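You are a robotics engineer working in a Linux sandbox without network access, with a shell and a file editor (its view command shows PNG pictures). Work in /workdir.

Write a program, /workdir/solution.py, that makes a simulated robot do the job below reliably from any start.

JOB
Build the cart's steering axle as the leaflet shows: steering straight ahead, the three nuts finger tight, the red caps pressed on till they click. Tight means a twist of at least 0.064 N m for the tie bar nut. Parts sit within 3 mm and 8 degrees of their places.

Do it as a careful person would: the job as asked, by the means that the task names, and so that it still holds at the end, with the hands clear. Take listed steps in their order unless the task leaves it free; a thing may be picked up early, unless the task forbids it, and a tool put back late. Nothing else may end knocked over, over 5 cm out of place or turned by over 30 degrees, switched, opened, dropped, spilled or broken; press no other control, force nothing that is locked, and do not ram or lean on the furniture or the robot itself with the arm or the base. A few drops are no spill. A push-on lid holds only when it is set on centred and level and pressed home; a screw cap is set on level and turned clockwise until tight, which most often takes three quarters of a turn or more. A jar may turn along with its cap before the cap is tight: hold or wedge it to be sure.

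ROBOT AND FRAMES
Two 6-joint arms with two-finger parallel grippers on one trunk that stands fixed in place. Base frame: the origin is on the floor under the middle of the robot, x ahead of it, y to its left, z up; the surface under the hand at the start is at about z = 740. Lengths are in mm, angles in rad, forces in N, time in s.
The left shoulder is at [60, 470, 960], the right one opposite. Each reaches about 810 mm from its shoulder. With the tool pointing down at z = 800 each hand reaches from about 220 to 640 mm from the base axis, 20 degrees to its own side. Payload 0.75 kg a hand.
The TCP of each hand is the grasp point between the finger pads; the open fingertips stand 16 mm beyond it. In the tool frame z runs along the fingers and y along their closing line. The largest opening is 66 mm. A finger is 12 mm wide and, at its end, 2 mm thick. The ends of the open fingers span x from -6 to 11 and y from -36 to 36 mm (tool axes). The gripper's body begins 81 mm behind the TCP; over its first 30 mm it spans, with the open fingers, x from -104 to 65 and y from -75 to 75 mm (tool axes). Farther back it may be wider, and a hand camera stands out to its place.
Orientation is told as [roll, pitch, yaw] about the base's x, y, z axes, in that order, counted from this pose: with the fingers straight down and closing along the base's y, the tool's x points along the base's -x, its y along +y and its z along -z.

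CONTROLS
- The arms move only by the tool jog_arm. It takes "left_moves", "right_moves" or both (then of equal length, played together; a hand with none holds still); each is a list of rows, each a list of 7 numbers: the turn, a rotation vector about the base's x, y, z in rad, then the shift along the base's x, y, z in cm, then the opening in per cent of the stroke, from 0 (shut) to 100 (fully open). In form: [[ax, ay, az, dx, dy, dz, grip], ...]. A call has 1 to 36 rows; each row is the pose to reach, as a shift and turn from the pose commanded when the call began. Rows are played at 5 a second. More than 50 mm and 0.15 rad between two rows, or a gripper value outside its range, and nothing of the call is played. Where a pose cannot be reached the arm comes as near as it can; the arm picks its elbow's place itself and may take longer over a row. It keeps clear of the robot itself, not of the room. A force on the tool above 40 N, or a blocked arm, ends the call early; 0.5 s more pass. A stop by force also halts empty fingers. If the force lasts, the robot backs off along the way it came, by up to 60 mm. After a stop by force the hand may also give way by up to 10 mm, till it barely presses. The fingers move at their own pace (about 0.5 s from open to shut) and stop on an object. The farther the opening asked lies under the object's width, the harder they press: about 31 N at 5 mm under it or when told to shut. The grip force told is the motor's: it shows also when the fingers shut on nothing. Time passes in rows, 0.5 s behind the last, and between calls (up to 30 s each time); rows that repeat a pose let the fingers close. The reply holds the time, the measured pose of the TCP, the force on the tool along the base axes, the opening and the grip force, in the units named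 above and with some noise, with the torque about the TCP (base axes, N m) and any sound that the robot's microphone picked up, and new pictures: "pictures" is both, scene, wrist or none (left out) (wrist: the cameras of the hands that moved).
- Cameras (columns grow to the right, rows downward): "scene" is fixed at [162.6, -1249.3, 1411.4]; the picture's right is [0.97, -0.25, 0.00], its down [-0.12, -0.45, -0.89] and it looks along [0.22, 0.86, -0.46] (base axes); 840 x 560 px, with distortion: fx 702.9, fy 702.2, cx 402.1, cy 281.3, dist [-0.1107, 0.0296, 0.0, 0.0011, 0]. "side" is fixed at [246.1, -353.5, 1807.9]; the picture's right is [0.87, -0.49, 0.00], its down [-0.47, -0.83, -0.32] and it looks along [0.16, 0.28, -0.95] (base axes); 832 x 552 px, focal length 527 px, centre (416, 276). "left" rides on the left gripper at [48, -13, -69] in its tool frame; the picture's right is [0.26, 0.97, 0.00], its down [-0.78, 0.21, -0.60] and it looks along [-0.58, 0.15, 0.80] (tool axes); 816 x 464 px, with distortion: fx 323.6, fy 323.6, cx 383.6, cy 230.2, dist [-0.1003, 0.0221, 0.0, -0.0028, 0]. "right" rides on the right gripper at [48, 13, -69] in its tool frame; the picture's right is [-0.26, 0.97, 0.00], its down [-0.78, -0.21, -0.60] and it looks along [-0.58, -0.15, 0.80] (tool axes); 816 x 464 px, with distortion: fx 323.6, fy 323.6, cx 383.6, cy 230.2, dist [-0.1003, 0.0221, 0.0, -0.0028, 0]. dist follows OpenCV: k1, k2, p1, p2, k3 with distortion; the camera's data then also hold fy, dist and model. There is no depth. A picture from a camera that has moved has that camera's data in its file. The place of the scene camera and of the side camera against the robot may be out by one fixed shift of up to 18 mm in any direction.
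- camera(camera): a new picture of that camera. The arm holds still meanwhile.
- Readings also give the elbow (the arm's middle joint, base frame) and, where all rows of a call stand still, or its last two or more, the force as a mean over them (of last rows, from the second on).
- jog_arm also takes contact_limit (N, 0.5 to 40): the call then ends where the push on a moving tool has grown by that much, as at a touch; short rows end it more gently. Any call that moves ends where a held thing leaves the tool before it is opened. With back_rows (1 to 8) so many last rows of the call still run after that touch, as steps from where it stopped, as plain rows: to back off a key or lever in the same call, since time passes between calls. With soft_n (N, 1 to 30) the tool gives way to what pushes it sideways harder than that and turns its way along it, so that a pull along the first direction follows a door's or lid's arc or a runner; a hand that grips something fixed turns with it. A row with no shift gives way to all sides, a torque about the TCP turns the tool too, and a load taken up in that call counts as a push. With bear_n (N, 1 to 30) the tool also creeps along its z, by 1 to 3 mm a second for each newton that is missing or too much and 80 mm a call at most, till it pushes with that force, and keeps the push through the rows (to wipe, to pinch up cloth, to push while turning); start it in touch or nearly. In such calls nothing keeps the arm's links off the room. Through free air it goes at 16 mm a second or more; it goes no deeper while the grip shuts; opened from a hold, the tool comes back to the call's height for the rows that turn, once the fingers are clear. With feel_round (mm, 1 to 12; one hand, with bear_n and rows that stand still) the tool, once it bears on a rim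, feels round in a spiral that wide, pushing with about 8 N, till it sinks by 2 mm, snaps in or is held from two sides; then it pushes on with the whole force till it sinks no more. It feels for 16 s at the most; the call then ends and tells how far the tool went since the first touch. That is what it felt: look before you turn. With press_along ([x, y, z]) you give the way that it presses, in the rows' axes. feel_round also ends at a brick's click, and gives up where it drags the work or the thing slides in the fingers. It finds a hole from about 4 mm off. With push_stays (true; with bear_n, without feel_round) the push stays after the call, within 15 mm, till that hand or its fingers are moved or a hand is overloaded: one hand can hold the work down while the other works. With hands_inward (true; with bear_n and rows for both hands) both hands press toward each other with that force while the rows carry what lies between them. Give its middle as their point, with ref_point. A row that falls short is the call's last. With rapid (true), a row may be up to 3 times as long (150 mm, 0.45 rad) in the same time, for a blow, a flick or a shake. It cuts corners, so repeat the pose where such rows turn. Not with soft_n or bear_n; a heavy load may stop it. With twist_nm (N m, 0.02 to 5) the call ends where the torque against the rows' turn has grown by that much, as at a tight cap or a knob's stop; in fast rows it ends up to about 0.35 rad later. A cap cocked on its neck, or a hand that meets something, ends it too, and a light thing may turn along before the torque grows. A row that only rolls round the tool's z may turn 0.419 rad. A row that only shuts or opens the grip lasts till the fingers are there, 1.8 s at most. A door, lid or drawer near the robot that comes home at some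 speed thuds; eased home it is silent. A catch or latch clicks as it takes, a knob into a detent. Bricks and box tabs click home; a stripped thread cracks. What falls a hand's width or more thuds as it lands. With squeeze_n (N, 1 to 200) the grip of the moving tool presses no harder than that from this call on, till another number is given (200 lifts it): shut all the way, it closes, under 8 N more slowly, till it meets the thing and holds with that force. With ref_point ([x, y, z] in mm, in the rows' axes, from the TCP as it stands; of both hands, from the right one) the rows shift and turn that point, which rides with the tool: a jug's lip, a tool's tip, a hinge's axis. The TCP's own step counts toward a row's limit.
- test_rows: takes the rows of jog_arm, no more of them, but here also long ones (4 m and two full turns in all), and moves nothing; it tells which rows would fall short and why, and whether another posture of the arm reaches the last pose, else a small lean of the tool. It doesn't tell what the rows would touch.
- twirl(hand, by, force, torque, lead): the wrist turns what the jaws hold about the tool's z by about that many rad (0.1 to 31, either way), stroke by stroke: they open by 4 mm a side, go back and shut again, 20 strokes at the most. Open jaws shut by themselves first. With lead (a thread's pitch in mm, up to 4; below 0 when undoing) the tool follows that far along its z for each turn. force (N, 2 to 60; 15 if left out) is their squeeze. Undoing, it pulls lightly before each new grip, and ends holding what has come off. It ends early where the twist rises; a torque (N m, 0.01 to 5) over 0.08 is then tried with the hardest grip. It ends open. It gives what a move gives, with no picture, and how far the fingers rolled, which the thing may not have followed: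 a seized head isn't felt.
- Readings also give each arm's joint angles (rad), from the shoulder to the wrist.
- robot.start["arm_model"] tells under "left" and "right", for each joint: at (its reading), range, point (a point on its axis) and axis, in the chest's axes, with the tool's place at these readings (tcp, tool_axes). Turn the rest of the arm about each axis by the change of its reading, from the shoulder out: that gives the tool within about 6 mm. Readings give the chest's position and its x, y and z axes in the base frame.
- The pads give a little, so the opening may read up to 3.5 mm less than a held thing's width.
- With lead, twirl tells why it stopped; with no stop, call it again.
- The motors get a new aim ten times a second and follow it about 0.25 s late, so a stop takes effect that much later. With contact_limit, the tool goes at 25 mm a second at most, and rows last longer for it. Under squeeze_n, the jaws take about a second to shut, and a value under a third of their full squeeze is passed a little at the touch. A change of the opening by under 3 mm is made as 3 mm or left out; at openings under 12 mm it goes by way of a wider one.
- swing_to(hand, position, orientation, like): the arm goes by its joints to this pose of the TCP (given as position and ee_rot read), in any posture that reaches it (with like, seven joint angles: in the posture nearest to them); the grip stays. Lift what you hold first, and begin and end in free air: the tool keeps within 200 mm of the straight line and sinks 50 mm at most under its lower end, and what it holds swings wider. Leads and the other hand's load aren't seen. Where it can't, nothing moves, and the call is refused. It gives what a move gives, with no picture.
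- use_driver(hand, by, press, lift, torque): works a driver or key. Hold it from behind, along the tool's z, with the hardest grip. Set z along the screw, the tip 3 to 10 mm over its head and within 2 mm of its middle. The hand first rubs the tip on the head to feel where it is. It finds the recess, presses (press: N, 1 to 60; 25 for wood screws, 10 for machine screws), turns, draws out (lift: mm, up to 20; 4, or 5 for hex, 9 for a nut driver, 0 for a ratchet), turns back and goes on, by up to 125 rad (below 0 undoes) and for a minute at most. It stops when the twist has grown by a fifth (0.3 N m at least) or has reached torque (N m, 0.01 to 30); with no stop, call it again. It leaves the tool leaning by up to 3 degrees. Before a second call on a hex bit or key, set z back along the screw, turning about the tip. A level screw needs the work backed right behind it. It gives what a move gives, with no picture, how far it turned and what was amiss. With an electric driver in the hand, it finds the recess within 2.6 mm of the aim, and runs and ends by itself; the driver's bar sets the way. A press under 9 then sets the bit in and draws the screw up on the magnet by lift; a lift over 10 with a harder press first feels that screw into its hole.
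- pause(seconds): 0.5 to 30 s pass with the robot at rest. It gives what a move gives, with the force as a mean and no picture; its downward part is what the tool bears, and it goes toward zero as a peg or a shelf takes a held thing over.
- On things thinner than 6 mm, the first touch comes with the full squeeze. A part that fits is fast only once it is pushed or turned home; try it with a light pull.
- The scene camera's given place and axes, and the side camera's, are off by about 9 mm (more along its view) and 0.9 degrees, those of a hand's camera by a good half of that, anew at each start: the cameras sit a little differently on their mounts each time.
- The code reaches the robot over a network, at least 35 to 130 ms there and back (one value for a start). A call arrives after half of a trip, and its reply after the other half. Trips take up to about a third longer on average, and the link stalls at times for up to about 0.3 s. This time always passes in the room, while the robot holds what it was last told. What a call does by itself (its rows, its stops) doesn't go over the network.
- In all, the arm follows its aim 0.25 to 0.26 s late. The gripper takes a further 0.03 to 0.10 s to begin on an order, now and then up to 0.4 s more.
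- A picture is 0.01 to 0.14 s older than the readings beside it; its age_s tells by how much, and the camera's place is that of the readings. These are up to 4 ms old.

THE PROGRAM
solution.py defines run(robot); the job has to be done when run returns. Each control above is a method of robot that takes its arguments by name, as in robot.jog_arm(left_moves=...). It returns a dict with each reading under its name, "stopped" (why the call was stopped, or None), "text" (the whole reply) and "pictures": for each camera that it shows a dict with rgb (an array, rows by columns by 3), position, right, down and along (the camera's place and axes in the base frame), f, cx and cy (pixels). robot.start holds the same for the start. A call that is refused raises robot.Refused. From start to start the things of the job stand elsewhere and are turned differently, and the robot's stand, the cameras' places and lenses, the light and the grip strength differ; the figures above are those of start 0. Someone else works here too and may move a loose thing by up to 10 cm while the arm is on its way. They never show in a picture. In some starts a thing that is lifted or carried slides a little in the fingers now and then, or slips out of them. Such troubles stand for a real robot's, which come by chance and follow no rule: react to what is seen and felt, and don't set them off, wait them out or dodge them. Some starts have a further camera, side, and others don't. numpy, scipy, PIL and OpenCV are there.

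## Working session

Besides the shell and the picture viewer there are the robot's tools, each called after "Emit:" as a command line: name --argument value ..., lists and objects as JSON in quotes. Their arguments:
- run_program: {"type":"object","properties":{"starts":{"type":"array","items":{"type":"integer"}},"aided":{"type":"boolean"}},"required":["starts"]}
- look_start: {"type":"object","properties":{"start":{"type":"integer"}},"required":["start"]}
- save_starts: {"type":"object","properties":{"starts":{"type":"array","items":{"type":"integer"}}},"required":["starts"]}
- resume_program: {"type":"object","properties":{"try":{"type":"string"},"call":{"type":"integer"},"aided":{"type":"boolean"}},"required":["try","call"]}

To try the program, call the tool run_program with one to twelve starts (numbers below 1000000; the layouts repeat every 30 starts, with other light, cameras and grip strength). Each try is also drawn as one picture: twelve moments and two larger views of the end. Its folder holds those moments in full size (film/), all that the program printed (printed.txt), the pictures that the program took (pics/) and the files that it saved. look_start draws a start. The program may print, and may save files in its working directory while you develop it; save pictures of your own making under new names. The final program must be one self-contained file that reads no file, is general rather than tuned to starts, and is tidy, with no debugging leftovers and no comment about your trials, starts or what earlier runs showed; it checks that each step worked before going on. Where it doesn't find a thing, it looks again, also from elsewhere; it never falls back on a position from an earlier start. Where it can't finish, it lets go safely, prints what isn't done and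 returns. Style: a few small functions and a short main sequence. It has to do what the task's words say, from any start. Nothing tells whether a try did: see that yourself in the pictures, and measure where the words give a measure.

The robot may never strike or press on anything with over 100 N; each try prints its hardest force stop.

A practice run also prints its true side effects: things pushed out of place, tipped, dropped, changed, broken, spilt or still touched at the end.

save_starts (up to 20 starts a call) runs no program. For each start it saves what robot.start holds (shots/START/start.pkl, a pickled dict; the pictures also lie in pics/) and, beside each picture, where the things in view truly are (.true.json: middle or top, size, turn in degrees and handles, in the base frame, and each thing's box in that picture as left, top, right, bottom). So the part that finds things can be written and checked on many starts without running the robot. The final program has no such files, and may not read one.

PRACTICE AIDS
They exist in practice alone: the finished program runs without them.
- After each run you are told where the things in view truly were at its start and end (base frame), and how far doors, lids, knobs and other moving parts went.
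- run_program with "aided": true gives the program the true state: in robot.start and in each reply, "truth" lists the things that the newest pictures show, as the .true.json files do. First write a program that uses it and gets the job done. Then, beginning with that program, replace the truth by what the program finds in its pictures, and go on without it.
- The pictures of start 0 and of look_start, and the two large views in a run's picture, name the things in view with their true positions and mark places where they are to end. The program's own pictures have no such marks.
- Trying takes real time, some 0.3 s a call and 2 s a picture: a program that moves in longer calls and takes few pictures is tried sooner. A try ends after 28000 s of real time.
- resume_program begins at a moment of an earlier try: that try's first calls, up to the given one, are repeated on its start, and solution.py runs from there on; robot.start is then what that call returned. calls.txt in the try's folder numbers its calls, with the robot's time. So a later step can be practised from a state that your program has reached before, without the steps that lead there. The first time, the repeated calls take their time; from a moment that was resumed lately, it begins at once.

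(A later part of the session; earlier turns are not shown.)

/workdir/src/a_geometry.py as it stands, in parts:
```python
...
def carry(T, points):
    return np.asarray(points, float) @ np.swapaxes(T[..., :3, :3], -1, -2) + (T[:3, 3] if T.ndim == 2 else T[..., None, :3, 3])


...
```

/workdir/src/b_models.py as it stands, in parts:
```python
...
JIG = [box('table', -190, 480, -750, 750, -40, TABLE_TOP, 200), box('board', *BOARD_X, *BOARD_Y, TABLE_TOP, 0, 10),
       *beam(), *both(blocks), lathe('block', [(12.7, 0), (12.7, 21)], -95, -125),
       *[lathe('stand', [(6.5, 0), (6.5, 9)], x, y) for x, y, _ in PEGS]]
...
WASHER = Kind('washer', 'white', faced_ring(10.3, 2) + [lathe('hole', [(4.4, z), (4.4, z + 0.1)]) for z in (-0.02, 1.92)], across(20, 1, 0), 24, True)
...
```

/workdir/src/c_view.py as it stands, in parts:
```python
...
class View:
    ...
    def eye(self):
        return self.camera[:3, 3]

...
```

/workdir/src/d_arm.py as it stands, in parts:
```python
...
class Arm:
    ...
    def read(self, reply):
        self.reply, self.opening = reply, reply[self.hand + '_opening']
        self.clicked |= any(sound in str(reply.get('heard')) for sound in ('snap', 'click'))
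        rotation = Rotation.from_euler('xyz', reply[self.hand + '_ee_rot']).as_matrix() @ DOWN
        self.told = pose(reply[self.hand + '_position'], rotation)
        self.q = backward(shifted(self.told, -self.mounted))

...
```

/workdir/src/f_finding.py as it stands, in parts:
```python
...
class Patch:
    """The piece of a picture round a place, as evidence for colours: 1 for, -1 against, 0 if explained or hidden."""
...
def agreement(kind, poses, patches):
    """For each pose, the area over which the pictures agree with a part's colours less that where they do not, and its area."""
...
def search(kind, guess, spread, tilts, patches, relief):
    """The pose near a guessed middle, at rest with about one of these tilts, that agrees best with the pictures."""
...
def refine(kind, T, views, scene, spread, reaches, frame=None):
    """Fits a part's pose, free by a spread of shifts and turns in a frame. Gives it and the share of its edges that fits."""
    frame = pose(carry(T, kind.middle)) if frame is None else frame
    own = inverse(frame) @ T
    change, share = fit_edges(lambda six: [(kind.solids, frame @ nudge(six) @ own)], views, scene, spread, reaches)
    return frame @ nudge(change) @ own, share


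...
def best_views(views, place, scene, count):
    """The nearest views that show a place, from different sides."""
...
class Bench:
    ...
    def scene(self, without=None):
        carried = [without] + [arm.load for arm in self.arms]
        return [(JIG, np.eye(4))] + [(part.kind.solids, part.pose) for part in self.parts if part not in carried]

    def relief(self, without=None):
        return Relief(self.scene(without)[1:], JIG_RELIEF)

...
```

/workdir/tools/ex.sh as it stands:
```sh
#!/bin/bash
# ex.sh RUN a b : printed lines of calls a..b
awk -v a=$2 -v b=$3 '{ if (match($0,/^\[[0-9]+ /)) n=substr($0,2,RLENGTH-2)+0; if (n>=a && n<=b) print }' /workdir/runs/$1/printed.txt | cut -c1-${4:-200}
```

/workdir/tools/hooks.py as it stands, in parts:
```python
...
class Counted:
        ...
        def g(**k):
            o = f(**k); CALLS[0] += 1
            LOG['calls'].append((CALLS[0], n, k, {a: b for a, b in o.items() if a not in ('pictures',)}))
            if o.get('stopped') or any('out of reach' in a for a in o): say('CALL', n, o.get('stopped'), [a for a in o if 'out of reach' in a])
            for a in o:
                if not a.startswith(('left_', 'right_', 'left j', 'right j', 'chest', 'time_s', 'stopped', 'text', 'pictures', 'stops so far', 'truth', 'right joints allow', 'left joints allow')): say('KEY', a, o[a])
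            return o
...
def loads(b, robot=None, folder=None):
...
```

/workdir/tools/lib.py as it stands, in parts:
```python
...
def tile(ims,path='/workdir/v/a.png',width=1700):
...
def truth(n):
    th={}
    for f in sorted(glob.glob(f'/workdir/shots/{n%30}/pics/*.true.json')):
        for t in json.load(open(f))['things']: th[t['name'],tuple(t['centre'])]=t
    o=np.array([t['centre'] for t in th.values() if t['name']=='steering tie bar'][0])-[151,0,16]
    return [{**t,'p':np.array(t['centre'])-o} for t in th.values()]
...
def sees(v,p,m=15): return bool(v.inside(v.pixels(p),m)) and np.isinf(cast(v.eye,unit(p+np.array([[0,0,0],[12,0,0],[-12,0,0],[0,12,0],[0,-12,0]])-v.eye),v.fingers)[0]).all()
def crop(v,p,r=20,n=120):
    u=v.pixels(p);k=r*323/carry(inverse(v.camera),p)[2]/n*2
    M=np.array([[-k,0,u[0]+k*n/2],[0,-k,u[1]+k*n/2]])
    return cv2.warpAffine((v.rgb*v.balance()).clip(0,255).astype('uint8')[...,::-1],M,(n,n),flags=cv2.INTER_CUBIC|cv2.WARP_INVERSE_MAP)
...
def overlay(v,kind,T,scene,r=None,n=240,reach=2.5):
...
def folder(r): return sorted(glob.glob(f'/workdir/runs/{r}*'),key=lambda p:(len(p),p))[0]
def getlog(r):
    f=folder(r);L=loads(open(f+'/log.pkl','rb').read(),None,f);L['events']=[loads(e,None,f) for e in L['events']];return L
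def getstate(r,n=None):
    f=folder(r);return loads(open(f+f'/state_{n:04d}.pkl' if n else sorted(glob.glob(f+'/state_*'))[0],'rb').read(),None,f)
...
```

```bash
cd /workdir && cat tools/lib.py | head -80; cat tools/sub.py
```

```text
import glob,pickle,sys,time,os
for _f in sorted(glob.glob('/workdir/src/*.py')): exec(compile(open(_f).read(),_f,'exec'))
np.set_printoptions(precision=2,suppress=True,linewidth=200)
def draw(v,Es,s=1,gamma=.6):
    im=cv2.resize((255*(v.rgb[...,::-1]/255.)**gamma).astype('uint8'),None,fx=s,fy=s,interpolation=cv2.INTER_CUBIC)
    for (own,n,pl,f),T in Es:
      for a,b,k in zip(v.pixels(carry(T,own)),v.distort(pl),f):
        a=tuple(((a+.5)*s-.5).round().astype(int))
        if k: cv2.line(im,a,tuple(((b+.5)*s-.5).round().astype(int)),(0,0,255))
        cv2.circle(im,a,0 if s<3 else 1,(0,255,0) if k else (255,0,255),-1)
    return im[::-1,::-1].copy()
def tile(ims,path='/workdir/v/a.png',width=1700):
    rows=[[]]
    for i in ims:
        if rows[-1] and sum(a.shape[1] for a in rows[-1])+i.shape[1]>width: rows.append([])
        rows[-1].append(i)
    W=max(sum(i.shape[1] for i in r) for r in rows);out=[]
    for r in rows:
        H=max(i.shape[0] for i in r);a=np.hstack([np.pad(i,((0,H-len(i)),(0,0),(0,0))) for i in r]);out.append(np.pad(a,((0,2),(0,W-a.shape[1]),(0,0))))
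    cv2.imwrite(path,np.vstack(out))
def dataset(run,hand,tags=('view',)):
    d=pickle.load(open(f'/workdir/runs/{run}/log.pkl','rb'))
    class R: start={**d['log'][0],'arm_model':d['model']}
    arm=Arm(R,hand);V=[]
    for e in d['log']:
        if e['hand']==hand and e['tag'] in tags and 'img' in e:
            arm.read({**e,'pictures':{hand:{**e['cam'],'rgb':cv2.imread(f'/workdir/runs/{run}/'+e['img'])[...,::-1]}}});V.append(arm.look())
    return arm,V
RUNS=['006_start0','007_start13','007_start22','007_start34','007_start47']
import json
def truth(n):
    th={}
    for f in sorted(glob.glob(f'/workdir/shots/{n%30}/pics/*.true.json')):
        for t in json.load(open(f))['things']: th[t['name'],tuple(t['centre'])]=t
    o=np.array([t['centre'] for t in th.values() if t['name']=='steering tie bar'][0])-[151,0,16]
    return [{**t,'p':np.array(t['centre'])-o} for t in th.values()]
def calibrated(run):
    E=pickle.load(open('/workdir/v/errs.pkl','rb'));out=[]
    for hand in('left','right'):
        arm,V=dataset(run,hand);arm.errors=E[run,hand]
        for v in V: arm.place_view(v)
        out+=V
    return out
def sees(v,p,m=15): return bool(v.inside(v.pixels(p),m)) and np.isinf(cast(v.eye,unit(p+np.array([[0,0,0],[12,0,0],[-12,0,0],[0,12,0],[0,-12,0]])-v.eye),v.fingers)[0]).all()
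def crop(v,p,r=20,n=120):
    u=v.pixels(p);k=r*323/carry(inverse(v.camera),p)[2]/n*2
    M=np.array([[-k,0,u[0]+k*n/2],[0,-k,u[1]+k*n/2]])
    return cv2.warpAffine((v.rgb*v.balance()).clip(0,255).astype('uint8')[...,::-1],M,(n,n),flags=cv2.INTER_CUBIC|cv2.WARP_INVERSE_MAP)
def sweep(V,P,n=12,q=50):
    mid=P.reshape(-1,3).mean(0);st=[]
    for v in sorted(V,key=lambda v:norm(v.eye-mid)):
        u=v.pixels(P);ok=v.inside(u)&(norm(v.flat(P),axis=-1)<1.8)
        if ok.mean()<.15: continue
        s=P[::4,::4];free=np.isinf(cast(v.eye,unit(s.reshape(-1,3)-v.eye),v.fingers)[0]).reshape(s.shape[:2])
        ok&=cv2.resize(cv2.erode(free.astype('uint8'),np.ones((3,3))),P.shape[1::-1],interpolation=0)>0
        if ok.mean()<.15: continue
        st.append(np.where(ok[...,None],v.sample(v.rgb,u)*v.balance(),np.nan).astype('f4'))
        if len(st)>=n: break
    st=np.sort(np.array(st),0);k=(np.isfinite(st).sum(0,keepdims=True)-1).clip(0)*q//100
    return np.nan_to_num(np.take_along_axis(st,k,0)[0]).clip(0,255).astype('uint8')[...,::-1].copy()
def top(V,x0,x1,y0,y1,z,s,T=np.eye(4),tick=20,gamma=1,**k):
    A,B=np.meshgrid(np.arange(x1,x0,-1/s),np.arange(y1,y0,-1/s),indexing='ij')
    im=(255*(sweep(V,carry(T,np.stack([A,B,0*A+z],-1)),**k)/255.)**gamma).astype('uint8')
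    for x in range(-(-x0//tick)*tick,x1,tick): cv2.line(im,(0,int((x1-x)*s)),(8,int((x1-x)*s)),(0,255,0));cv2.putText(im,str(x),(9,int((x1-x)*s)+4),0,.35,(255,0,0))
    for y in range(-(-y0//tick)*tick,y1,tick): cv2.line(im,(int((y1-y)*s),0),(int((y1-y)*s),8),(0,255,0));cv2.putText(im,str(y),(int((y1-y)*s)-10,18),0,.35,(255,0,0))
    return im
def overlay(v,kind,T,scene,r=None,n=240,reach=2.5):
    p=carry(T,kind.middle);u=v.pixels(p);k=(r or kind.radius*1.4)*323/carry(inverse(v.camera),p)[2]/n*2
    M=np.array([[-k,0,u[0]+k*n/2],[0,-k,u[1]+k*n/2]])
    im=cv2.warpAffine((255*((v.rgb*v.balance()).clip(0,255)/255)**.7).astype('uint8')[...,::-1],M,(n,n),flags=cv2.INTER_CUBIC|cv2.WARP_INVERSE_MAP)
    own,nn,pl,f=v.edges(kind.solids,T,scene+[(kind.solids,T)],reach);to=lambda a:tuple(((M[:,2]-a)/k).round().astype(int))
    for a,b,g in zip(v.pixels(carry(T,own)),v.distort(pl),f):
        if g: cv2.line(im,to(a),to(b),(0,0,255))
        cv2.circle(im,to(a),1,(0,255,0) if g else (255,0,255),-1)
    return im
exec(open('/workdir/tools/hooks.py').read().replace('CALL0','0'))
def folder(r): return sorted(glob.glob(f'/workdir/runs/{r}*'),key=lambda p:(len(p),p))[0]
def getlog(r):
    f=folder(r);L=loads(open(f+'/log.pkl','rb').read(),None,f);L['events']=[loads(e,None,f) for e in L['events']];return L
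def getstate(r,n=None):
def sub(f,a,b):
    f='/workdir/src/'+[x for x in __import__('os').listdir('/workdir/src') if x.startswith(f)][0] if len(f)==1 else f
    s=open(f).read();assert s.count(a)==1,(f,s.count(a),a);open(f,'w').write(s.replace(a,b))
def cut(f,a,b,new):
    f='/workdir/src/'+[x for x in __import__('os').listdir('/workdir/src') if x.startswith(f)][0] if len(f)==1 else f
    s=open(f).read();assert s.count(a)==1,(f,s.count(a),a);i=s.index(a);j=s.index(b,i+1) if b else len(s);open(f,'w').write(s[:i]+new+s[j:])
```

```bash
cd /workdir && cat > /tmp/e1.py <<'E'
exec(open('/workdir/tools/lib.py').read())
L=getlog('026_start9');f=folder('026_start9')
V={}
for b in L['views']:
    v=loads(b,None,f)
    if 596<=v.call<=668: V[v.call]=v
print(sorted(V))
b=getstate('026_start9',609)
p=np.array([-64,312,8.])
vs=[v for v in V.values() if sees(v,p) and v.call>=608]
print([v.call for v in vs])
ims=[crop(v,p,35,220) for v in vs[:7]]
WASHER.rests=[[0],[np.pi/2]]
for vv in ([V[609]],[V[610],V[611]],best_views(vs[:5],p,b.scene(),3)):
    for tilts in WASHER.rests:
        patches=[Patch(v,p,30,b.scene()) for v in vv]
        T=search(WASHER,p,12,tilts,patches,b.relief());T,sh=refine(WASHER,T,vv,b.scene(),[3,3,.4,0,0,.3],(5,3,2))
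        print(tilts,carry(T,WASHER.middle),sh,agreement(WASHER,T[None],patches).T)
        ims.append(overlay(vv[0],WASHER,T,b.scene(),30,220))
tile(ims)
E
python3 /tmp/e1.py
```

```text
[596, 598, 602, 609, 610, 611, 612, 613, 614, 616, 617, 619, 620, 622, 633, 634, 636, 637, 638, 639, 640, 641, 643, 644, 645, 646, 647, 648, 650, 651, 652, 653, 654, 655, 656, 657, 659, 660, 661, 662, 663, 664, 665, 666, 667, 668]
[609, 610, 611, 612, 613, 619, 620, 634, 637, 640, 641, 644, 646, 652, 657, 661, 662]
[0] [-42.96 282.07   1.02] 0.0 [[ 0.   89.01]]
[1.5707963267948966] [-49.28 293.32  10.2 ] 0.0 [[ 0.   13.18]]
[0] [-60.33 313.12   1.02] 0.1891620710156345 [[-607.12  639.85]]
[1.5707963267948966] [-62.02 316.93  10.19] 0.25403710569386434 [[-53.87  68.27]]
[0] [-47.76 271.98   1.02] 0.008260341960718499 [[-27.88 307.95]]
[1.5707963267948966] [-51.78 274.81  10.2 ] 0.08325934904941419 [[-8.38 61.84]]
```

View /workdir/v/a.png

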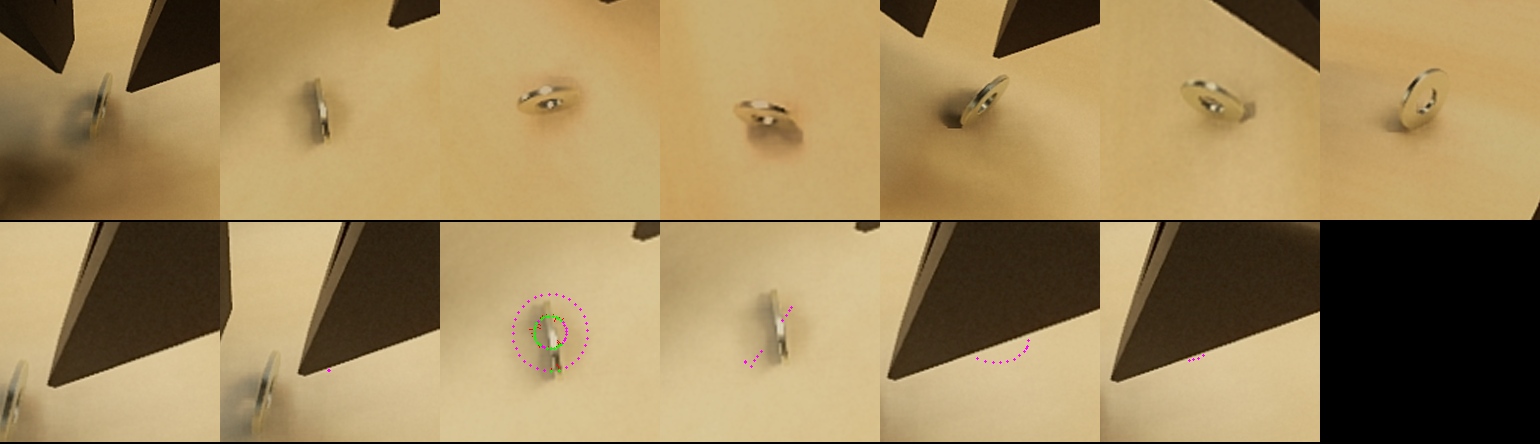

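```bash
cd /workdir && for s in 1 3 4 5 7 13 16 22 26; do grep -H -B3 -A3 "passed its limit" runs/026_start$s/printed.txt | sed 's/runs.026_start//; s/.printed.txt//' | cut -c1-150; done | head -70
```

```text
4-[775 1553s] examine nut 0.86 [-152.84 -274.68   -7.95] moved [ 0.93  0.55 -0.07] tilt 180
4-[775 1553s] plan right 25.3 False [-100.   -322.68    8.85] tilt 22
4-[778 1559s] at grasp [ 0.78  0.48  2.17 -0.02 -0.13 -0.02]
4:[782 1563s] CALL jog_arm stopped in row 1 (right hand): the force on the tool passed its limit at 45 N (the readings are from after the stop); the c
4-[783 1564s] gripped [ 1.17  0.98  2.07 -0.45 -0.2   0.06] 21.9 of 13.0
4-Trying again, as the fingers have missed the nut.
4-[786 1568s] MARK nut
--
4-[790 1588s] examine nut 0.84 [-151.74 -273.41   -8.05] moved [-0.08  0.07 -0.05] tilt 180
4-[790 1588s] plan right 25.8 False [-100.   -322.68    8.85] tilt 23
4-[793 1595s] at grasp [ 1.08  0.09  2.06 -0.06  0.1   0.11]
4:[797 1599s] CALL jog_arm stopped in row 1 (right hand): the force on the tool passed its limit at 51 N (the readings are from after the stop); the c
4-[798 1600s] gripped [ 1.38  1.    2.26 -0.46 -0.12 -0.08] 23.7 of 13.0
4-Trying again, as the fingers have missed the nut.
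4-[801 1604s] MARK nut
--
4-[933 1941s] examine nut 0.92 [-151.76 -272.19   -7.93] moved [-0.14  0.01 -0.1 ] tilt 180
4-[933 1941s] plan right 27.2 False [-100.   -322.68    8.85] tilt 23
4-[936 1947s] at grasp [-0.49  0.2   2.04  0.15  0.23 -0.32]
4:[939 1951s] CALL jog_arm stopped in row 2 (right hand): the force on the tool passed its limit at 40 N (the readings are from after the stop); the c
4-[941 1953s] gripped [ 0.1   0.4   2.04 -0.34 -0.14 -0.23] 12.3 of 13.0
4-[942 1955s] in hand 0.49 12.3 [0.1  0.73 0.54] [-0.02 -0.13  0.12]
4-[946 1964s] set down [ 0.55 -0.49  1.05  0.33  0.1  -0.27]
5-[772 1634s] examine nut 0.76 [-71.73 241.16   3.92] moved [ 0.29  0.02 -0.07] tilt 180
5-[772 1634s] plan left 275.0 False [-100.      4.53    8.6 ] tilt 30
5-[775 1639s] at grasp [-0.25 -0.03  3.12 -0.06  0.03 -0.1 ]
5:[779 1642s] CALL jog_arm stopped in row 1 (left hand): the force on the tool passed its limit at 62 N (the readings are from after the stop); the co
5-[780 1643s] gripped [ 0.4  -1.78  3.1  -0.3  -0.17 -0.09] 24.1 of 13.0
5-Trying again, as the fingers have missed the nut.
5-[783 1648s] MARK nut
13-[251 580s] bear 14 [ -9.79  16.08 -13.85   2.09  -1.22   1.56] [0.1, 1.9, 4.9] False
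13-[252 583s] bear 22 [-16.29  30.93 -53.81   3.7   -2.05   2.28] [-5.2, 1.4, 17.5] False
13-[253 586s] bear 29 [-15.9   31.33 -54.1    3.77  -2.21   2.27] [-13.4, -8.0, 28.8] False
13:[254 587s] CALL jog_arm stopped in row 2 (right hand): the force on the tool passed its limit at 49 N (the readings are from after the stop); the c
13-[257 590s] track beam 0.59 [0.07 0.3  0.26] 0.0
13-[260 596s] KEY heard snap
13-[260 596s] bear 29 [ 0.97  2.69  1.58  0.61 -0.74  0.11] [-13.5, -11.9, 29.8] True
16-[76 234s] examine thrust collar 0.92 [-139.64  179.86   -1.05] moved [ 1.54 -0.49 -1.55] tilt 60
16-[76 234s] plan left 6.2 False [-99.43 239.67  -0.06] tilt 23
16-[79 239s] at grasp [ 0.81 -0.77  2.83 -0.52 -0.24 -0.21]
16:[83 244s] CALL jog_arm stopped in row 1 (left hand): the force on the tool passed its limit at 62 N (the readings are from after the stop); the com
16-[84 245s] gripped [ 0.75  2.82  2.46  0.47 -1.03  0.94] 31.7 of 24.6
16-Trying again, as the fingers have missed the thrust collar.
16-[87 250s] MARK thrust collar
```

```bash
cd /workdir && for s in 1 4 5 7 13 16 22 26; do grep -H -B4 "Trying again" runs/026_start$s/printed.txt | grep -v "^--" | sed 's/runs.026_start//; s/.printed.txt//' | cut -c1-140; done | grep -v "identify" | head -130
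```

```text
1-[97 257s] examine thrust collar 0.09 [74.14 67.73 12.07] moved [-1.74 -0.42  8.16] tilt 90
1-[97 257s] plan left 18.6 False [ 74.76 156.06  13.13] tilt 21
1-[102 272s] at grasp [ 0.79  1.15 -0.07 -0.02  0.02  0.25]
1-[103 274s] gripped [ 1.29  1.15 -2.08  0.2  -0.1   0.2 ] 0.0 of 24.6
1:Trying again, as the fingers have missed the thrust collar.
1-[411 824s] at grasp [ 0.89  0.94  0.41 -0.09 -0.12  0.13]
1-[412 826s] gripped [ 0.08  1.14 -0.29 -0.01 -0.04 -0.04] 14.6 of 15.6
1-[413 828s] in hand 0.54 14.6 [ 0.76  0.04 -0.67] [-0.11  0.35 -0.  ]
1-[414 830s] CALL jog_arm stopped in row 4 (left hand): the held thing left the tool; the commanded pose is now the measured one []
1:Trying again, as the left arm was stopped on its way.
1-[707 1431s] gripped [-0.19 -0.83  0.72 -0.14 -0.14 -0.3 ] 13.7 of 14.6
1-[708 1433s] in hand 0.55 13.7 [-0.39 -0.34  2.86] [0.01 0.62 0.13]
1-[711 1440s] set down [-0.03  0.44 -0.75 -0.2  -0.09 -0.2 ]
1-[714 1444s] examine nut 0.91 [-72.93 199.29   4.  ] moved [-3.53 -2.19 -0.73] tilt 180
1:Trying again, as the nut has not come to its seat.
1-[833 1700s] set down [ 0.68  0.1   1.12  0.1  -0.1  -0.09]
1-[836 1705s] examine nut 0.82 [-74.7  161.54   6.43] moved [-3.33  3.75 -2.04] tilt 90
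1-[836 1705s] MARK nut
1-[838 1718s] examine nut 0.89 [-74.78 161.16   6.48] moved [-0.08 -0.38  0.05] tilt 90
1:Trying again, as no hand can take the nut.
4-[145 304s] in hand 0.66 23.1 [-0.12 -0.28  0.14] [-0.06 -0.03 -0.05]
4-[145 304s] track beam 0.61 [-0.27  0.22  0.52] 0.0
4-[149 308s] lined up [-0.75  2.25] [-0.99  1.99 54.3   0.16 -0.18 -0.03]
4-[150 310s] threading [ 0.46 -0.02 47.38 -0.64 -0.5  -0.04] rise 50 [0.9, -0.3, 5.2]
4:Trying again, as the thrust collar does not go on its pin.
4-[368 757s] lined up [0. 0.] [ 0.69  0.39 13.57  0.35 -0.05  0.3 ]
4-[369 759s] threading [ 0.49  0.09  2.43 -0.25  0.01  0.18] rise 10 [1.1, -0.4, 2.0]
4-[372 763s] track beam 0.45 [-0.25  0.59  0.28] 0.0
4-[372 763s] seat red cap 0.51 0.97 [0.32 0.02 1.91]
4:Trying again, as the red cap has not come to its seat.
4-[775 1553s] plan right 25.3 False [-100.   -322.68    8.85] tilt 22
4-[778 1559s] at grasp [ 0.78  0.48  2.17 -0.02 -0.13 -0.02]
4-[782 1563s] CALL jog_arm stopped in row 1 (right hand): the force on the tool passed its limit at 45 N (the readings are from after the st
4-[783 1564s] gripped [ 1.17  0.98  2.07 -0.45 -0.2   0.06] 21.9 of 13.0
4:Trying again, as the fingers have missed the nut.
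4-[790 1588s] plan right 25.8 False [-100.   -322.68    8.85] tilt 23
4-[793 1595s] at grasp [ 1.08  0.09  2.06 -0.06  0.1   0.11]
4-[797 1599s] CALL jog_arm stopped in row 1 (right hand): the force on the tool passed its limit at 51 N (the readings are from after the st
4-[798 1600s] gripped [ 1.38  1.    2.26 -0.46 -0.12 -0.08] 23.7 of 13.0
4:Trying again, as the fingers have missed the nut.
4-[915 1850s] stroke True 0.24 False 12.3 [2.2, 2.8, 5.3] [-0.03, 0.05, 0.02] []
4-[917 1854s] track yoke 0.41 [ 0.93 -0.35  0.76] -67.4
4-[917 1854s] MARK nut
4-[919 1867s] examine nut 0.53 [-151.95 -269.99   -4.77] moved [-0.56  2.04  3.4 ] tilt 90
4:Trying again, as no hand can take the nut.
4-[919 1867s] MARK nut
4-[921 1874s] examine nut 0.78 [-151.49 -271.95   -7.92] moved [ 0.46 -1.96 -3.15] tilt 180
4-[923 1885s] examine nut 0.86 [-151.3  -271.91   -8.  ] moved [ 0.19  0.04 -0.08] tilt 180
4:Trying again, as no hand can take the nut.
4-[923 1885s] MARK nut
4-[925 1901s] examine nut 0.83 [-151.65 -272.06   -7.76] moved [-0.35 -0.15  0.24] tilt 180
4-[928 1913s] examine nut 0.9 [-151.54 -272.24   -8.1 ] moved [ 0.12 -0.17 -0.34] tilt 180
4:Trying again, as no hand can take the nut.
5-[39 148s] examine thrust collar 0.56 [ 12.47 321.81  12.24] moved [ 5.34 -2.41  8.49] tilt 90
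5-[39 148s] plan left 10.9 False [-100.    -78.71    0.07] tilt 40
5-[43 155s] at grasp [ 0.22  0.21 -0.68  0.06  0.07  0.03]
5-[44 156s] gripped [ 0.   -0.27 -1.4   0.06  0.06  0.2 ] 0.0 of 24.6
5:Trying again, as the fingers have missed the thrust collar.
5-[763 1596s] gripped [ 0.73  0.37  1.07  0.22 -0.15  0.3 ] 11.9 of 13.0
5-[764 1597s] in hand 0.59 11.9 [-1.21 -0.7   0.84] [0.08 0.04 0.15]
5-[767 1604s] set down [-0.18  0.72 -0.79  0.2   0.18  0.05]
5-[770 1608s] examine nut 0.84 [-72.02 241.14   4.  ] moved [-0.38  1.94  0.85] tilt 180
5:Trying again, as the nut lay under the steering.
5-[772 1634s] plan left 275.0 False [-100.      4.53    8.6 ] tilt 30
5-[775 1639s] at grasp [-0.25 -0.03  3.12 -0.06  0.03 -0.1 ]
5-[779 1642s] CALL jog_arm stopped in row 1 (left hand): the force on the tool passed its limit at 62 N (the readings are from after the sto
5-[780 1643s] gripped [ 0.4  -1.78  3.1  -0.3  -0.17 -0.09] 24.1 of 13.0
5:Trying again, as the fingers have missed the nut.
7-[185 411s] examine red cap 0.42 [ -9.5  208.78  10.87] moved [-4.27  3.86  3.93] tilt 90
7-[185 411s] plan left 12.7 False [-100.     83.44    0.69] tilt 27
7-[189 420s] at grasp [-0.2  -0.97  1.43  0.05 -0.19 -0.37]
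7-[190 422s] gripped [ 0.43  0.04  0.87 -0.27 -0.2  -0.5 ] 0.0 of 22.0
7:Trying again, as the fingers have missed the red cap.
7-[673 1335s] lined up [0. 0.] [ 0.07  0.61 14.6  -0.06  0.18  0.14]
7-[674 1336s] threading [ 3.29 -0.78 10.04 -0.14 -0.91  0.18] rise 12.3 [0.4, -0.4, 5.1]
7-[674 1336s] in hand 0.78 19.8 [-0.74  0.13 -0.07] [ 0.6  21.16 -0.12]
7-[676 1339s] in hand 0.71 19.8 [-0.07 -0.12  0.66] [ 0.01  3.55 -0.01]
7:Trying again, as the washer has turned between the fingers.
13-[277 638s] examine red cap 0.4 [-22.26 197.35  10.92] moved [-6.27  1.2   4.23] tilt 90
13-[277 638s] plan left 11.0 False [ 73.25 240.47   0.24] tilt 45
13-[281 648s] at grasp [-0.24  0.26  4.76 -0.41 -0.62  0.9 ]
13-[284 651s] gripped [-1.61 -0.63 -3.32 -0.63  1.53 -0.49] 0.0 of 22.0
13:Trying again, as the fingers have missed the red cap.
13-[593 1223s] at grasp [ 0.98  0.42  0.46  0.51 -0.1  -0.31]
13-[595 1225s] gripped [ 2.37 -1.28  0.58 -0.35 -0.19 -0.24] 18.4 of 20.0
13-[596 1227s] in hand 0.51 18.4 [0.84 0.34 0.48] [-0.2  -0.52  0.1 ]
13-[597 1229s] CALL jog_arm stopped in row 6 (left hand): the held thing left the tool; the commanded pose is now the measured one []
13:Trying again, as the left arm was stopped on its way.
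13-[599 1231s] MARK washer
13-[606 1254s] examine washer -0.08 [-35.84 117.22   1.21] moved [0.14 0.45 0.17] tilt 0
13:Trying again, as the washer is not where it was seen.
13-[625 1301s] examine washer 0.34 [-36.04 117.06   1.07] moved [0.19 0.37 0.11] tilt 0
13-[625 1301s] plan left 1.9 True [-100.    200.      0.02] tilt 0
13-[630 1312s] at grasp [-0.23 -0.13  3.27 -0.07 -0.07 -0.33]
13-[634 1316s] gripped [ 0.06 -1.13  2.08 -0.34 -0.24  0.8 ] 0.0 of 20.0
13:Trying again, as the fingers have missed the washer.
16-[76 234s] plan left 6.2 False [-99.43 239.67  -0.06] tilt 23
16-[79 239s] at grasp [ 0.81 -0.77  2.83 -0.52 -0.24 -0.21]
16-[83 244s] CALL jog_arm stopped in row 1 (left hand): the force on the tool passed its limit at 62 N (the readings are from after the stop
16-[84 245s] gripped [ 0.75  2.82  2.46  0.47 -1.03  0.94] 31.7 of 24.6
16:Trying again, as the fingers have missed the thrust collar.
16-[481 976s] down 2 [ 6.59 -5.18  8.85 -2.58 -2.02  0.5 ] [1.4, -1.5, 10.6]
16-[482 977s] down 3 [ 6.96 -5.45  8.74 -0.38 -1.99  0.67] [-2.7, 2.3, 9.6]
16-[483 978s] down 4 [ 6.73 -5.66  8.84 -1.34  0.17  0.91] [-2.7, 1.6, 8.9]
16-[484 980s] down 5 [ 7.86 -4.44  5.55 -2.74 -1.62  0.09] [1.4, -0.8, 11.3]
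16:Trying again, as the tie bar sticks on its pin.
16-[490 989s] set down [-68.58 -36.97  37.9   -2.01  -1.72  -8.04]
16-[493 994s] examine tie bar 0.7 [81.33  5.8   2.03] moved [ -3.13  42.8  -51.78] tilt 0
16-[493 994s] MARK set_steering
16-[494 996s] CALL jog_arm stopped in row 5 (left hand): the arm was blocked (hand on something outside); the commanded pose is now the meas
16:Trying again, as the left arm was stopped on its way.
16-[495 997s] MARK set_steering
16-[496 999s] CALL jog_arm stopped in row 6 (left hand): the arm was blocked; the commanded pose is now the measured one []
16:Trying again, as the left arm was stopped on its way.
22-[523 1053s] lined up [ 0.75 -0.25] [ 0.46 -0.51 15.29 -0.14 -0.1   0.07]
22-[524 1054s] threading [ 2.68 -1.54 12.57 -0.54 -0.64 -0.12] rise 12.3 [-2.9, 2.7, 9.6]
22-[524 1054s] in hand 0.55 18.2 [-0.37 -0.11  0.37] [-0.42  3.79  0.21]
22-[526 1056s] in hand 0.57 18.2 [0.02 0.21 0.18] [-0.47 -0.43  0.28]
22:Trying again, as the washer has turned between the fingers.
26-[109 281s] track beam 0.44 [-0.28 -0.03 -0.61] 0.0
26-[109 281s] seat thrust collar 0.58 0.83 [-0.6  -0.15  4.14]
26-[109 281s] MARK yoke
26-[112 293s] examine yoke 0.16 [ -17.08 -441.09   71.16] moved [-14.   -12.68  57.79] tilt 53
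26:Trying again, as the yoke is not where it was seen.
```

```bash
cd /workdir && cat tools/ev.py; tools/ex.sh 026_start1 90 125 140 | grep -v "lined\|thread\|track"; tools/ex.sh 026_start5 34 62 140| grep -v "lined\|thread\|track\|identify"; tools/ex.sh 026_start26 109 135 140 | grep -v "lined\|thread\|track"
```

```text
"""ev.py RUN TAG[,TAG] [first last] [-k kind] [-e]: overlays of logged events"""
exec(open('/workdir/tools/lib.py').read())
a=sys.argv[1:];ev='-e' in a;kd=a[a.index('-k')+1] if '-k' in a else '';n=int(a[a.index('-n')+1]) if '-n' in a else 200
lo,hi=(int(a[2]),int(a[3])) if len(a)>3 and a[2].isdigit() else (0,1e9)
ims=[]
for r in a[0].split(','):
  for e in getlog(r)['events']:
    if e[1] in a[1].split(',') and lo<=e[0]<=hi and kd in e[2].name:
        _,tag,kind,T,views,parts,i=e;scene=[(JIG,np.eye(4))]+[(p.kind.solids,p.pose) for j,p in enumerate(parts) if j!=i]
        for v in views:
            im=overlay(v,kind,T,scene,r=kind.radius*(1.8 if kind.turns>1 else 1.1),n=n if kind.turns>1 else 2*n);cv2.putText(im,f'{r[-2:]} {e[0]} {tag}',(2,12),0,.4,(255,255,255));ims.append(im)
            if ev:
                P=Patch(v,carry(T,kind.middle),kind.radius*1.8,scene);x=P.channels.transpose(1,2,0).clip(0,255).astype('uint8')[...,::-1]
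                y=np.repeat(((P.evidence(kind.colour)+1)*127).astype('uint8')[...,None],3,2);ims.append(cv2.resize(np.vstack([x,y]),(len(im)//2,len(im))))
tile(ims)
[90 242s] down 0 [ 0.17 -0.25 23.78 -0.31  0.13  0.25] [-2.2, 3.9, 2.0]
[91 243s] down 0 [ 0.56 -0.43  7.36 -0.2   0.15  0.2 ] [-1.2, 1.1, 2.1]
[92 244s] down 0 [ 0.64 -0.84  2.45 -0.2   0.15  0.08] [-6.5, 7.6, 8.9]
[95 249s] seat thrust collar 0.58 0.84 [ 0.34 -0.18  1.96]
[95 249s] MARK thrust collar
[97 257s] examine thrust collar 0.09 [74.14 67.73 12.07] moved [-1.74 -0.42  8.16] tilt 90
[97 257s] plan left 18.6 False [ 74.76 156.06  13.13] tilt 21
[102 272s] at grasp [ 0.79  1.15 -0.07 -0.02  0.02  0.25]
[103 274s] gripped [ 1.29  1.15 -2.08  0.2  -0.1   0.2 ] 0.0 of 24.6
Trying again, as the fingers have missed the thrust collar.
[106 279s] MARK thrust collar
[111 293s] identify thrust collar [240.  28.] [243.  20.   3.] 0.02 58
[113 300s] identify thrust collar [ 90. 148.] [ 89. 151.   4.] 0.92 0
[115 310s] examine thrust collar 0.92 [ 89.69 150.39   3.97] moved [ 0.66 -0.32  0.06] tilt 0
[115 310s] plan left 1.1 True [  0.  140.   24.7] tilt 8
[118 314s] at grasp [ 0.37  0.96 -0.92  0.34  0.29 -0.19]
[119 316s] gripped [ 2.07 -0.35 -1.12 -0.11 -0.22 -0.42] 23.2 of 24.6
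[120 318s] in hand 0.77 23.2 [-1.44  0.02  1.56] [ 0.23 -0.53 -0.04]
[122 321s] in hand 0.71 23.0 [ 0.48 -0.   -0.25] [-0.16 -0.52 -0.  ]
[37 112s] MARK thrust collar
[39 148s] examine thrust collar 0.56 [ 12.47 321.81  12.24] moved [ 5.34 -2.41  8.49] tilt 90
[39 148s] plan left 10.9 False [-100.    -78.71    0.07] tilt 40
[43 155s] at grasp [ 0.22  0.21 -0.68  0.06  0.07  0.03]
[44 156s] gripped [ 0.   -0.27 -1.4   0.06  0.06  0.2 ] 0.0 of 24.6
Trying again, as the fingers have missed the thrust collar.
[47 161s] MARK thrust collar
[51 176s] examine thrust collar 0.87 [-46.99 321.59   4.15] moved [-0.32 -0.57  0.03] tilt 0
[51 176s] plan left 2.6 False [-72.   40.   -0.1] tilt 0
[54 181s] at grasp [-2.24  0.37 -0.83  0.28  0.57 -0.1 ]
[56 184s] gripped [ 0.09 -0.32 -0.64 -0.04  0.14  0.28] 23.5 of 24.6
[57 185s] in hand 0.68 23.5 [0.13 0.61 0.52] [0.2  0.24 0.02]
[60 190s] set down [ 0.05  0.81 -0.39  0.08  0.18  0.08]
[109 281s] seat thrust collar 0.58 0.83 [-0.6  -0.15  4.14]
[109 281s] MARK yoke
[112 293s] examine yoke 0.16 [ -17.08 -441.09   71.16] moved [-14.   -12.68  57.79] tilt 53
Trying again, as the yoke is not where it was seen.
[112 293s] MARK yoke
[116 306s] identify yoke [ -30. -476.] [ -56. -477.    4.] 0.78 0
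[118 314s] examine yoke 0.88 [ -56.92 -476.84    4.37] moved [-0.7   0.19  0.42] tilt 0
[118 314s] plan right 1.4 True [ 0.   0.  32.7] tilt 15
[123 326s] at grasp [ 0.48 -0.03  0.61  0.22 -0.47  0.07]
[124 327s] gripped [-0.02 -0.13  0.12  0.12 -0.3   0.14] 21.7 of 21.6
[125 329s] in hand 0.86 21.7 [ 0.38 -0.13  0.17] [ 0.4  -0.11 -0.03]
[128 337s] in hand 0.61 21.7 [ 1.33 -0.06 -0.36] [-0.17  1.03 -0.01]
[134 343s] in hand 0.56 21.7 [-0.13 -0.08  0.3 ] [ 0.19 -3.18  0.46]
```

```bash
cd /workdir && cat > /tmp/e2.py <<'E'
exec(open('/workdir/tools/lib.py').read())
ims=[]
for r,c in (('026_start1',97),('026_start5',39),('026_start26',112)):
  for e in getlog(r)['events']:
    if e[1]=='examine' and e[0]==c:
        _,tag,kind,T,views,parts,i=e;scene=[(JIG,np.eye(4))]+[(p.kind.solids,p.pose) for j,p in enumerate(parts) if j!=i]
        print(r,parts[i].middle,[ (t['name'],t['p']) for t in truth(int(r.split('start')[1])) if kind.name in t['name']])
        for v in views:
            im=overlay(v,kind,T,scene,r=90 if kind.turns>1 else 150,n=280);cv2.putText(im,f'{r[-2:]} {e[0]} {tag}',(2,12),0,.4,(255,255,255));ims.append(im)
tile(ims)
E
python3 /tmp/e2.py; grep "identify thrust" runs/026_start1/printed.txt | head -8;  grep "identify thrust" runs/026_start5/printed.txt | head -8; grep "identify yoke" runs/026_start26/printed.txt
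```

```text
026_start1 [75.88 68.14  3.9 ] [('thrust collar', array([74., 68.,  4.])), ('thrust collar', array([-134.,  207.,    4.])), ('thrust collar', array([-104.,  433.,   -8.]))]
026_start5 [  7.13 324.22   3.75] [('thrust collar', array([89., 85.,  4.])), ('thrust collar', array([  5., 324.,   4.])), ('thrust collar', array([-23., 417.,   4.]))]
026_start26 [  -3.09 -428.41   13.37] [('steering yoke', array([  -4., -428.,   14.]))]
[35 106s] identify thrust collar [78. 70.] [76. 68.  4.] 0.92 0
[35 106s] identify thrust collar [-132.  208.] [-132.  207.    5.] 0.91 5
[35 106s] identify thrust collar [-102.  436.] [-101.  434.   -8.] 0.9 0
[111 293s] identify thrust collar [240.  28.] [243.  20.   3.] 0.02 58
[113 300s] identify thrust collar [ 90. 148.] [ 89. 151.   4.] 0.92 0
[37 112s] identify thrust collar [90. 82.] [91. 85.  4.] 0.9 0
[37 112s] identify thrust collar [  6. 322.] [  7. 324.   4.] 0.88 0
[37 112s] identify thrust collar [-18. 430.] [-21. 417.   4.] 0.87 4
[49 166s] identify thrust collar [-48. 328.] [-47. 322.   4.] 0.77 0
[36 118s] identify yoke [   0. -422.] [  -3. -428.   13.] 0.81 31
[116 306s] identify yoke [ -30. -476.] [ -56. -477.    4.] 0.78 0
```

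View /workdir/v/a.png

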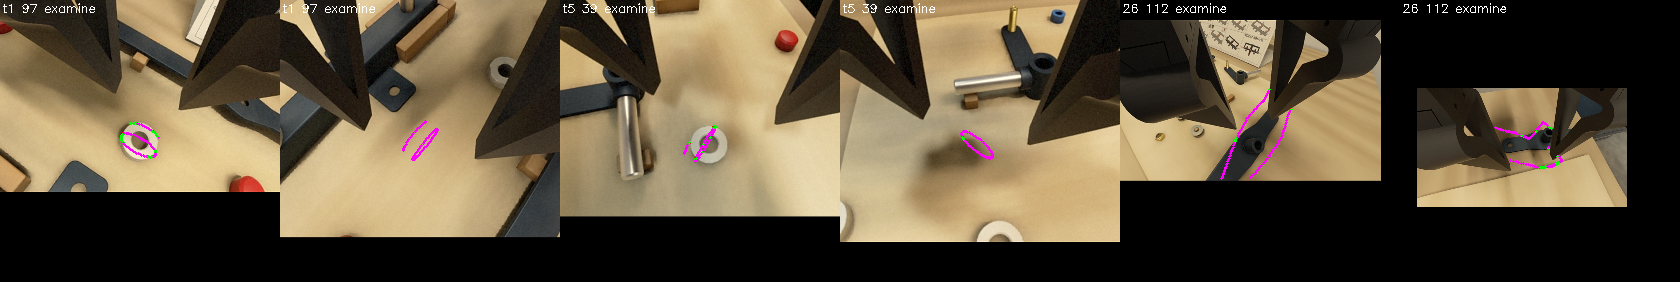

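```bash
cd /workdir && cat > /tmp/e3.py <<'E'
exec(open('/workdir/tools/lib.py').read())
import re
R=[];free=[]
for s in (1,3,4,5,7,9,13,16,22,26):
    f=folder(f'026_start{s}');L=loads(open(f+'/log.pkl','rb').read(),None,f);C={c[0]:c for c in L['calls']}
    lines=open(f+'/printed.txt').read().split('\n')
    def push(n):
        c=C[n];h='left' if 'left_moves' in c[2] or c[2].get('hand')=='left' else 'right';return c[3][h+'_force'][2]
    for l,m in zip(lines,lines[1:]+['']):
        if 'at grasp' in l:
            n=int(l[1:].split()[0]);g=[float(x) for x in re.findall(r'-?\d+\.\d*',l.split('grasp')[1])]
            k=int(m[1:].split()[0]) if m.startswith('[') else n
            free.append(push(n-1));R.append((s,n,g[2],push(n-1),[push(i) for i in range(n,k+1)]))
print(np.percentile(free,[1,5,50,95,99]))
for r in sorted(R,key=lambda r:-max(r[4]))[:32]: print(r)
E
python3 /tmp/e3.py
```

```text
[-0.1   0.25  1.1   2.    2.4 ]
(4, 793, 2.06, 1.6, [13.8, 15.0, 20.2, 38.6, 1.0])
(4, 778, 2.17, 0.4, [11.2, 9.8, 12.9, 32.3, 1.2])
(4, 811, 1.39, 1.7, [11.3, 28.5, 15.3])
(9, 627, 0.64, 1.5, [9.1, 25.8, 28.5])
(5, 775, 3.12, 1.1, [8.8, 16.3, 20.0, 28.3, 0.3])
(16, 79, 2.83, 1.4, [11.2, 14.2, 19.5, 28.3, 0.7])
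(22, 670, 0.78, 1.4, [9.2, 10.4, 10.0, 19.1, 21.5])
(13, 281, 4.76, 1.9, [14.5, 14.1, 21.4, 1.4])
(7, 709, 1.56, 1.0, [5.5, 9.9, 18.7, 20.6])
(1, 825, 1.75, 0.3, [3.6, 7.4, 14.1, 20.1, 17.7])
(4, 936, 2.04, 1.0, [12.9, 14.5, 19.6, 3.0])
(7, 688, 1.74, 0.9, [5.5, 5.3, 10.9, 16.5, 15.4])
(1, 689, 2.01, 1.1, [4.5, 8.4, 9.8, 14.5, 15.8])
(13, 630, 3.27, 1.2, [5.1, 10.5, 12.6, 14.8, 14.7])
(1, 946, 1.68, 1.5, [7.8, 9.5, 11.0, 11.6, 12.5])
(13, 915, 1.89, 0.0, [0.8, 3.6, 3.2, 9.6, 12.1])
(26, 584, 0.84, 1.0, [5.3, 11.4, 8.7])
(16, 369, 1.27, 0.4, [4.1, 9.0, 11.1])
(9, 593, 0.31, 2.4, [2.5, 10.6, 9.4])
(1, 78, 0.63, 1.8, [1.9, 10.0])
(26, 189, -0.23, 1.9, [2.3, 10.0])
(26, 445, 1.2, 1.0, [1.0, 9.8])
(5, 491, 1.44, 0.9, [1.3, 8.8, 9.7])
(13, 593, 0.46, 0.3, [2.3, 6.9, 9.7])
(1, 620, 0.12, 1.4, [3.4, 9.6, 7.3])
(1, 571, 0.08, 1.5, [0.9, 9.4])
(26, 175, -0.31, 2.0, [0.2, 1.4, 9.3])
(9, 301, 2.65, 1.7, [5.8, 6.1, 9.2, 7.7])
(22, 467, 0.15, 1.2, [0.6, 8.6])
(22, 788, 0.63, 1.0, [1.7, 8.3])
(16, 504, 1.41, 1.0, [6.1, 7.1, 6.9, 8.2])
(5, 292, -1.0, 1.3, [0.8, 8.1])
```

```bash
cd /workdir && cat tools/calls.py | head -20; python3 tools/calls.py 026_start9 left 600 609 | cut -c1-220
```

```text
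"""calls.py RUN hand a b [truth-substring]: tool poses, forces"""
exec(open('/workdir/tools/lib.py').read())
r,hand,a,b=sys.argv[1:5];L=getlog(r);st=sorted(glob.glob(folder(r)+'/state_*'))
arm=[x for x in getstate(r).arms if x.hand==hand][0]
for n,name,k,o in L['calls']:
    if int(a)<=n<=int(b):
        arm.read(o);T=arm.tool();rows=k.get(hand+'_moves')
        print(n,name,len(rows) if rows else '',np.array(rows[-1][3:6])*10 if rows else '','pad',carry(T,PAD),'lean',round(np.degrees(angle_between(T[:3,2],-Z))),'F',o[hand+'_force'],'open',o[hand+'_opening'],o.get('heard') or '',(o['stopped'] or '')[:50])
        if len(sys.argv)>5:
            for t in o.get('truth',[]):
                if any(w in t['name'] for w in sys.argv[5].split(',')): print('      ',t['name'],t['centre'],t.get('yaw'),t.get('tilt'))
600 jog_arm 2 [ 0.47 -0.16  3.75] pad [ 55.2  195.25  69.85] lean 2 F [0.1, 0.1, -1.6] open 19.5  
601 jog_arm 2 [ 2.2   1.01 -0.44] pad [ 56.52 195.61  70.35] lean 2 F [1.4, -0.7, -1.8] open 19.5  
602 jog_arm 3 [ -3.64   3.06 -26.2 ] pad [ 58.4  195.29  63.38] lean 3 F [1.1, 0.3, 3.4] open 9.0  
603 jog_arm 4 [ 4.77 -2.9  50.92] pad [ 52.26 197.62  71.96] lean 1 F [3.5, -3.5, -12.4] open 8.6  
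604 jog_arm 8 [-123.61  121.18  -68.49] pad [-60.23 313.36  47.2 ] lean 6 F [1.1, -0.3, 0.9] open 1.6  
605 jog_arm 5 [-10.57   4.42 -37.53] pad [-69.04 318.21  13.11] lean 3 F [-2.4, 3.3, 17.0] open 1.6  
606 jog_arm 3 [ -1.85   0.74 -10.35] pad [-68.04 317.69   8.52] lean 4 F [-3.7, 3.3, 22.5] open 1.6  
607 jog_arm 2 [ 6.72 -2.74 11.18] pad [-68.05 317.48   8.52] lean 4 F [-2.0, 1.2, 10.6] open 1.6  
608 jog_arm 4 [0. 0. 0.] pad [-68.03 317.67   8.53] lean 4 F [-0.3, -0.7, -0.3] open 15.7  
609 jog_arm 6 [ 2.06 -2.42 45.77] pad [-68.68 317.62  45.45] lean 4 F [1.1, -0.1, -1.7] open 15.7  
```

```bash
cd /workdir && tools/ex.sh 026_start13 597 665 140 | grep -v "lined\|thread\|track\|steer" | head -40; python3 tools/ev.py 026_start13 examine 600 660 -k washer -e
```

```text
[597 1229s] CALL jog_arm stopped in row 6 (left hand): the held thing left the tool; the commanded pose is now the measured one []
Trying again, as the left arm was stopped on its way.
[599 1231s] MARK washer
[604 1246s] identify washer [-180.  310.] [-190.  314.  -11.] 0.31 0
[604 1246s] identify washer [-36. 118.] [-36. 117.   1.] 0.93 0
[606 1254s] examine washer -0.08 [-35.84 117.22   1.21] moved [0.14 0.45 0.17] tilt 0
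Trying again, as the washer is not where it was seen.
[606 1254s] MARK washer
[608 1260s] identify washer [-36. 118.] [-36. 117.   1.] 0.93 0
[608 1260s] uncover washer [-36.23 116.7    0.96] yoke 0.44000000000000017
[614 1276s] at grasp [ 1.13  0.06  0.8  -0.21  0.   -0.02]
[615 1277s] gripped [ 1.12  0.87  0.72 -0.21 -0.2   0.1 ] 21.5 of 22.0
[625 1301s] examine washer 0.34 [-36.04 117.06   1.07] moved [0.19 0.37 0.11] tilt 0
[625 1301s] plan left 1.9 True [-100.    200.      0.02] tilt 0
[630 1312s] at grasp [-0.23 -0.13  3.27 -0.07 -0.07 -0.33]
[634 1316s] gripped [ 0.06 -1.13  2.08 -0.34 -0.24  0.8 ] 0.0 of 20.0
Trying again, as the fingers have missed the washer.
[643 1336s] at grasp [-0.03  0.6  -0.38 -0.26  0.24  0.22]
[644 1337s] gripped [-0.13  0.89 -0.58 -0.15  0.29  0.11] 32.3 of 32.0
[649 1345s] MARK washer
[652 1355s] identify washer [-36. 118.] [-36. 116.   1.] 0.88 0
[654 1364s] examine washer 0.33 [-35.58 117.13   1.22] moved [0.1  0.75 0.21] tilt 0
[654 1364s] plan left 3.8 True [ 40.26 209.13  54.7 ] tilt 15
[657 1369s] at grasp [ 0.43 -0.21  0.33  0.12  0.04 -0.05]
[658 1370s] gripped [ 0.1  -4.23  0.75 -0.44 -0.31 -0.45] 18.2 of 20.0
[659 1372s] in hand 0.65 18.2 [-1.06  0.34 -0.45] [-0.15  3.9  -0.03]
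[661 1376s] in hand 0.56 18.2 [-1.03 -0.25 -0.15] [-0.02 -0.76  0.01]
```

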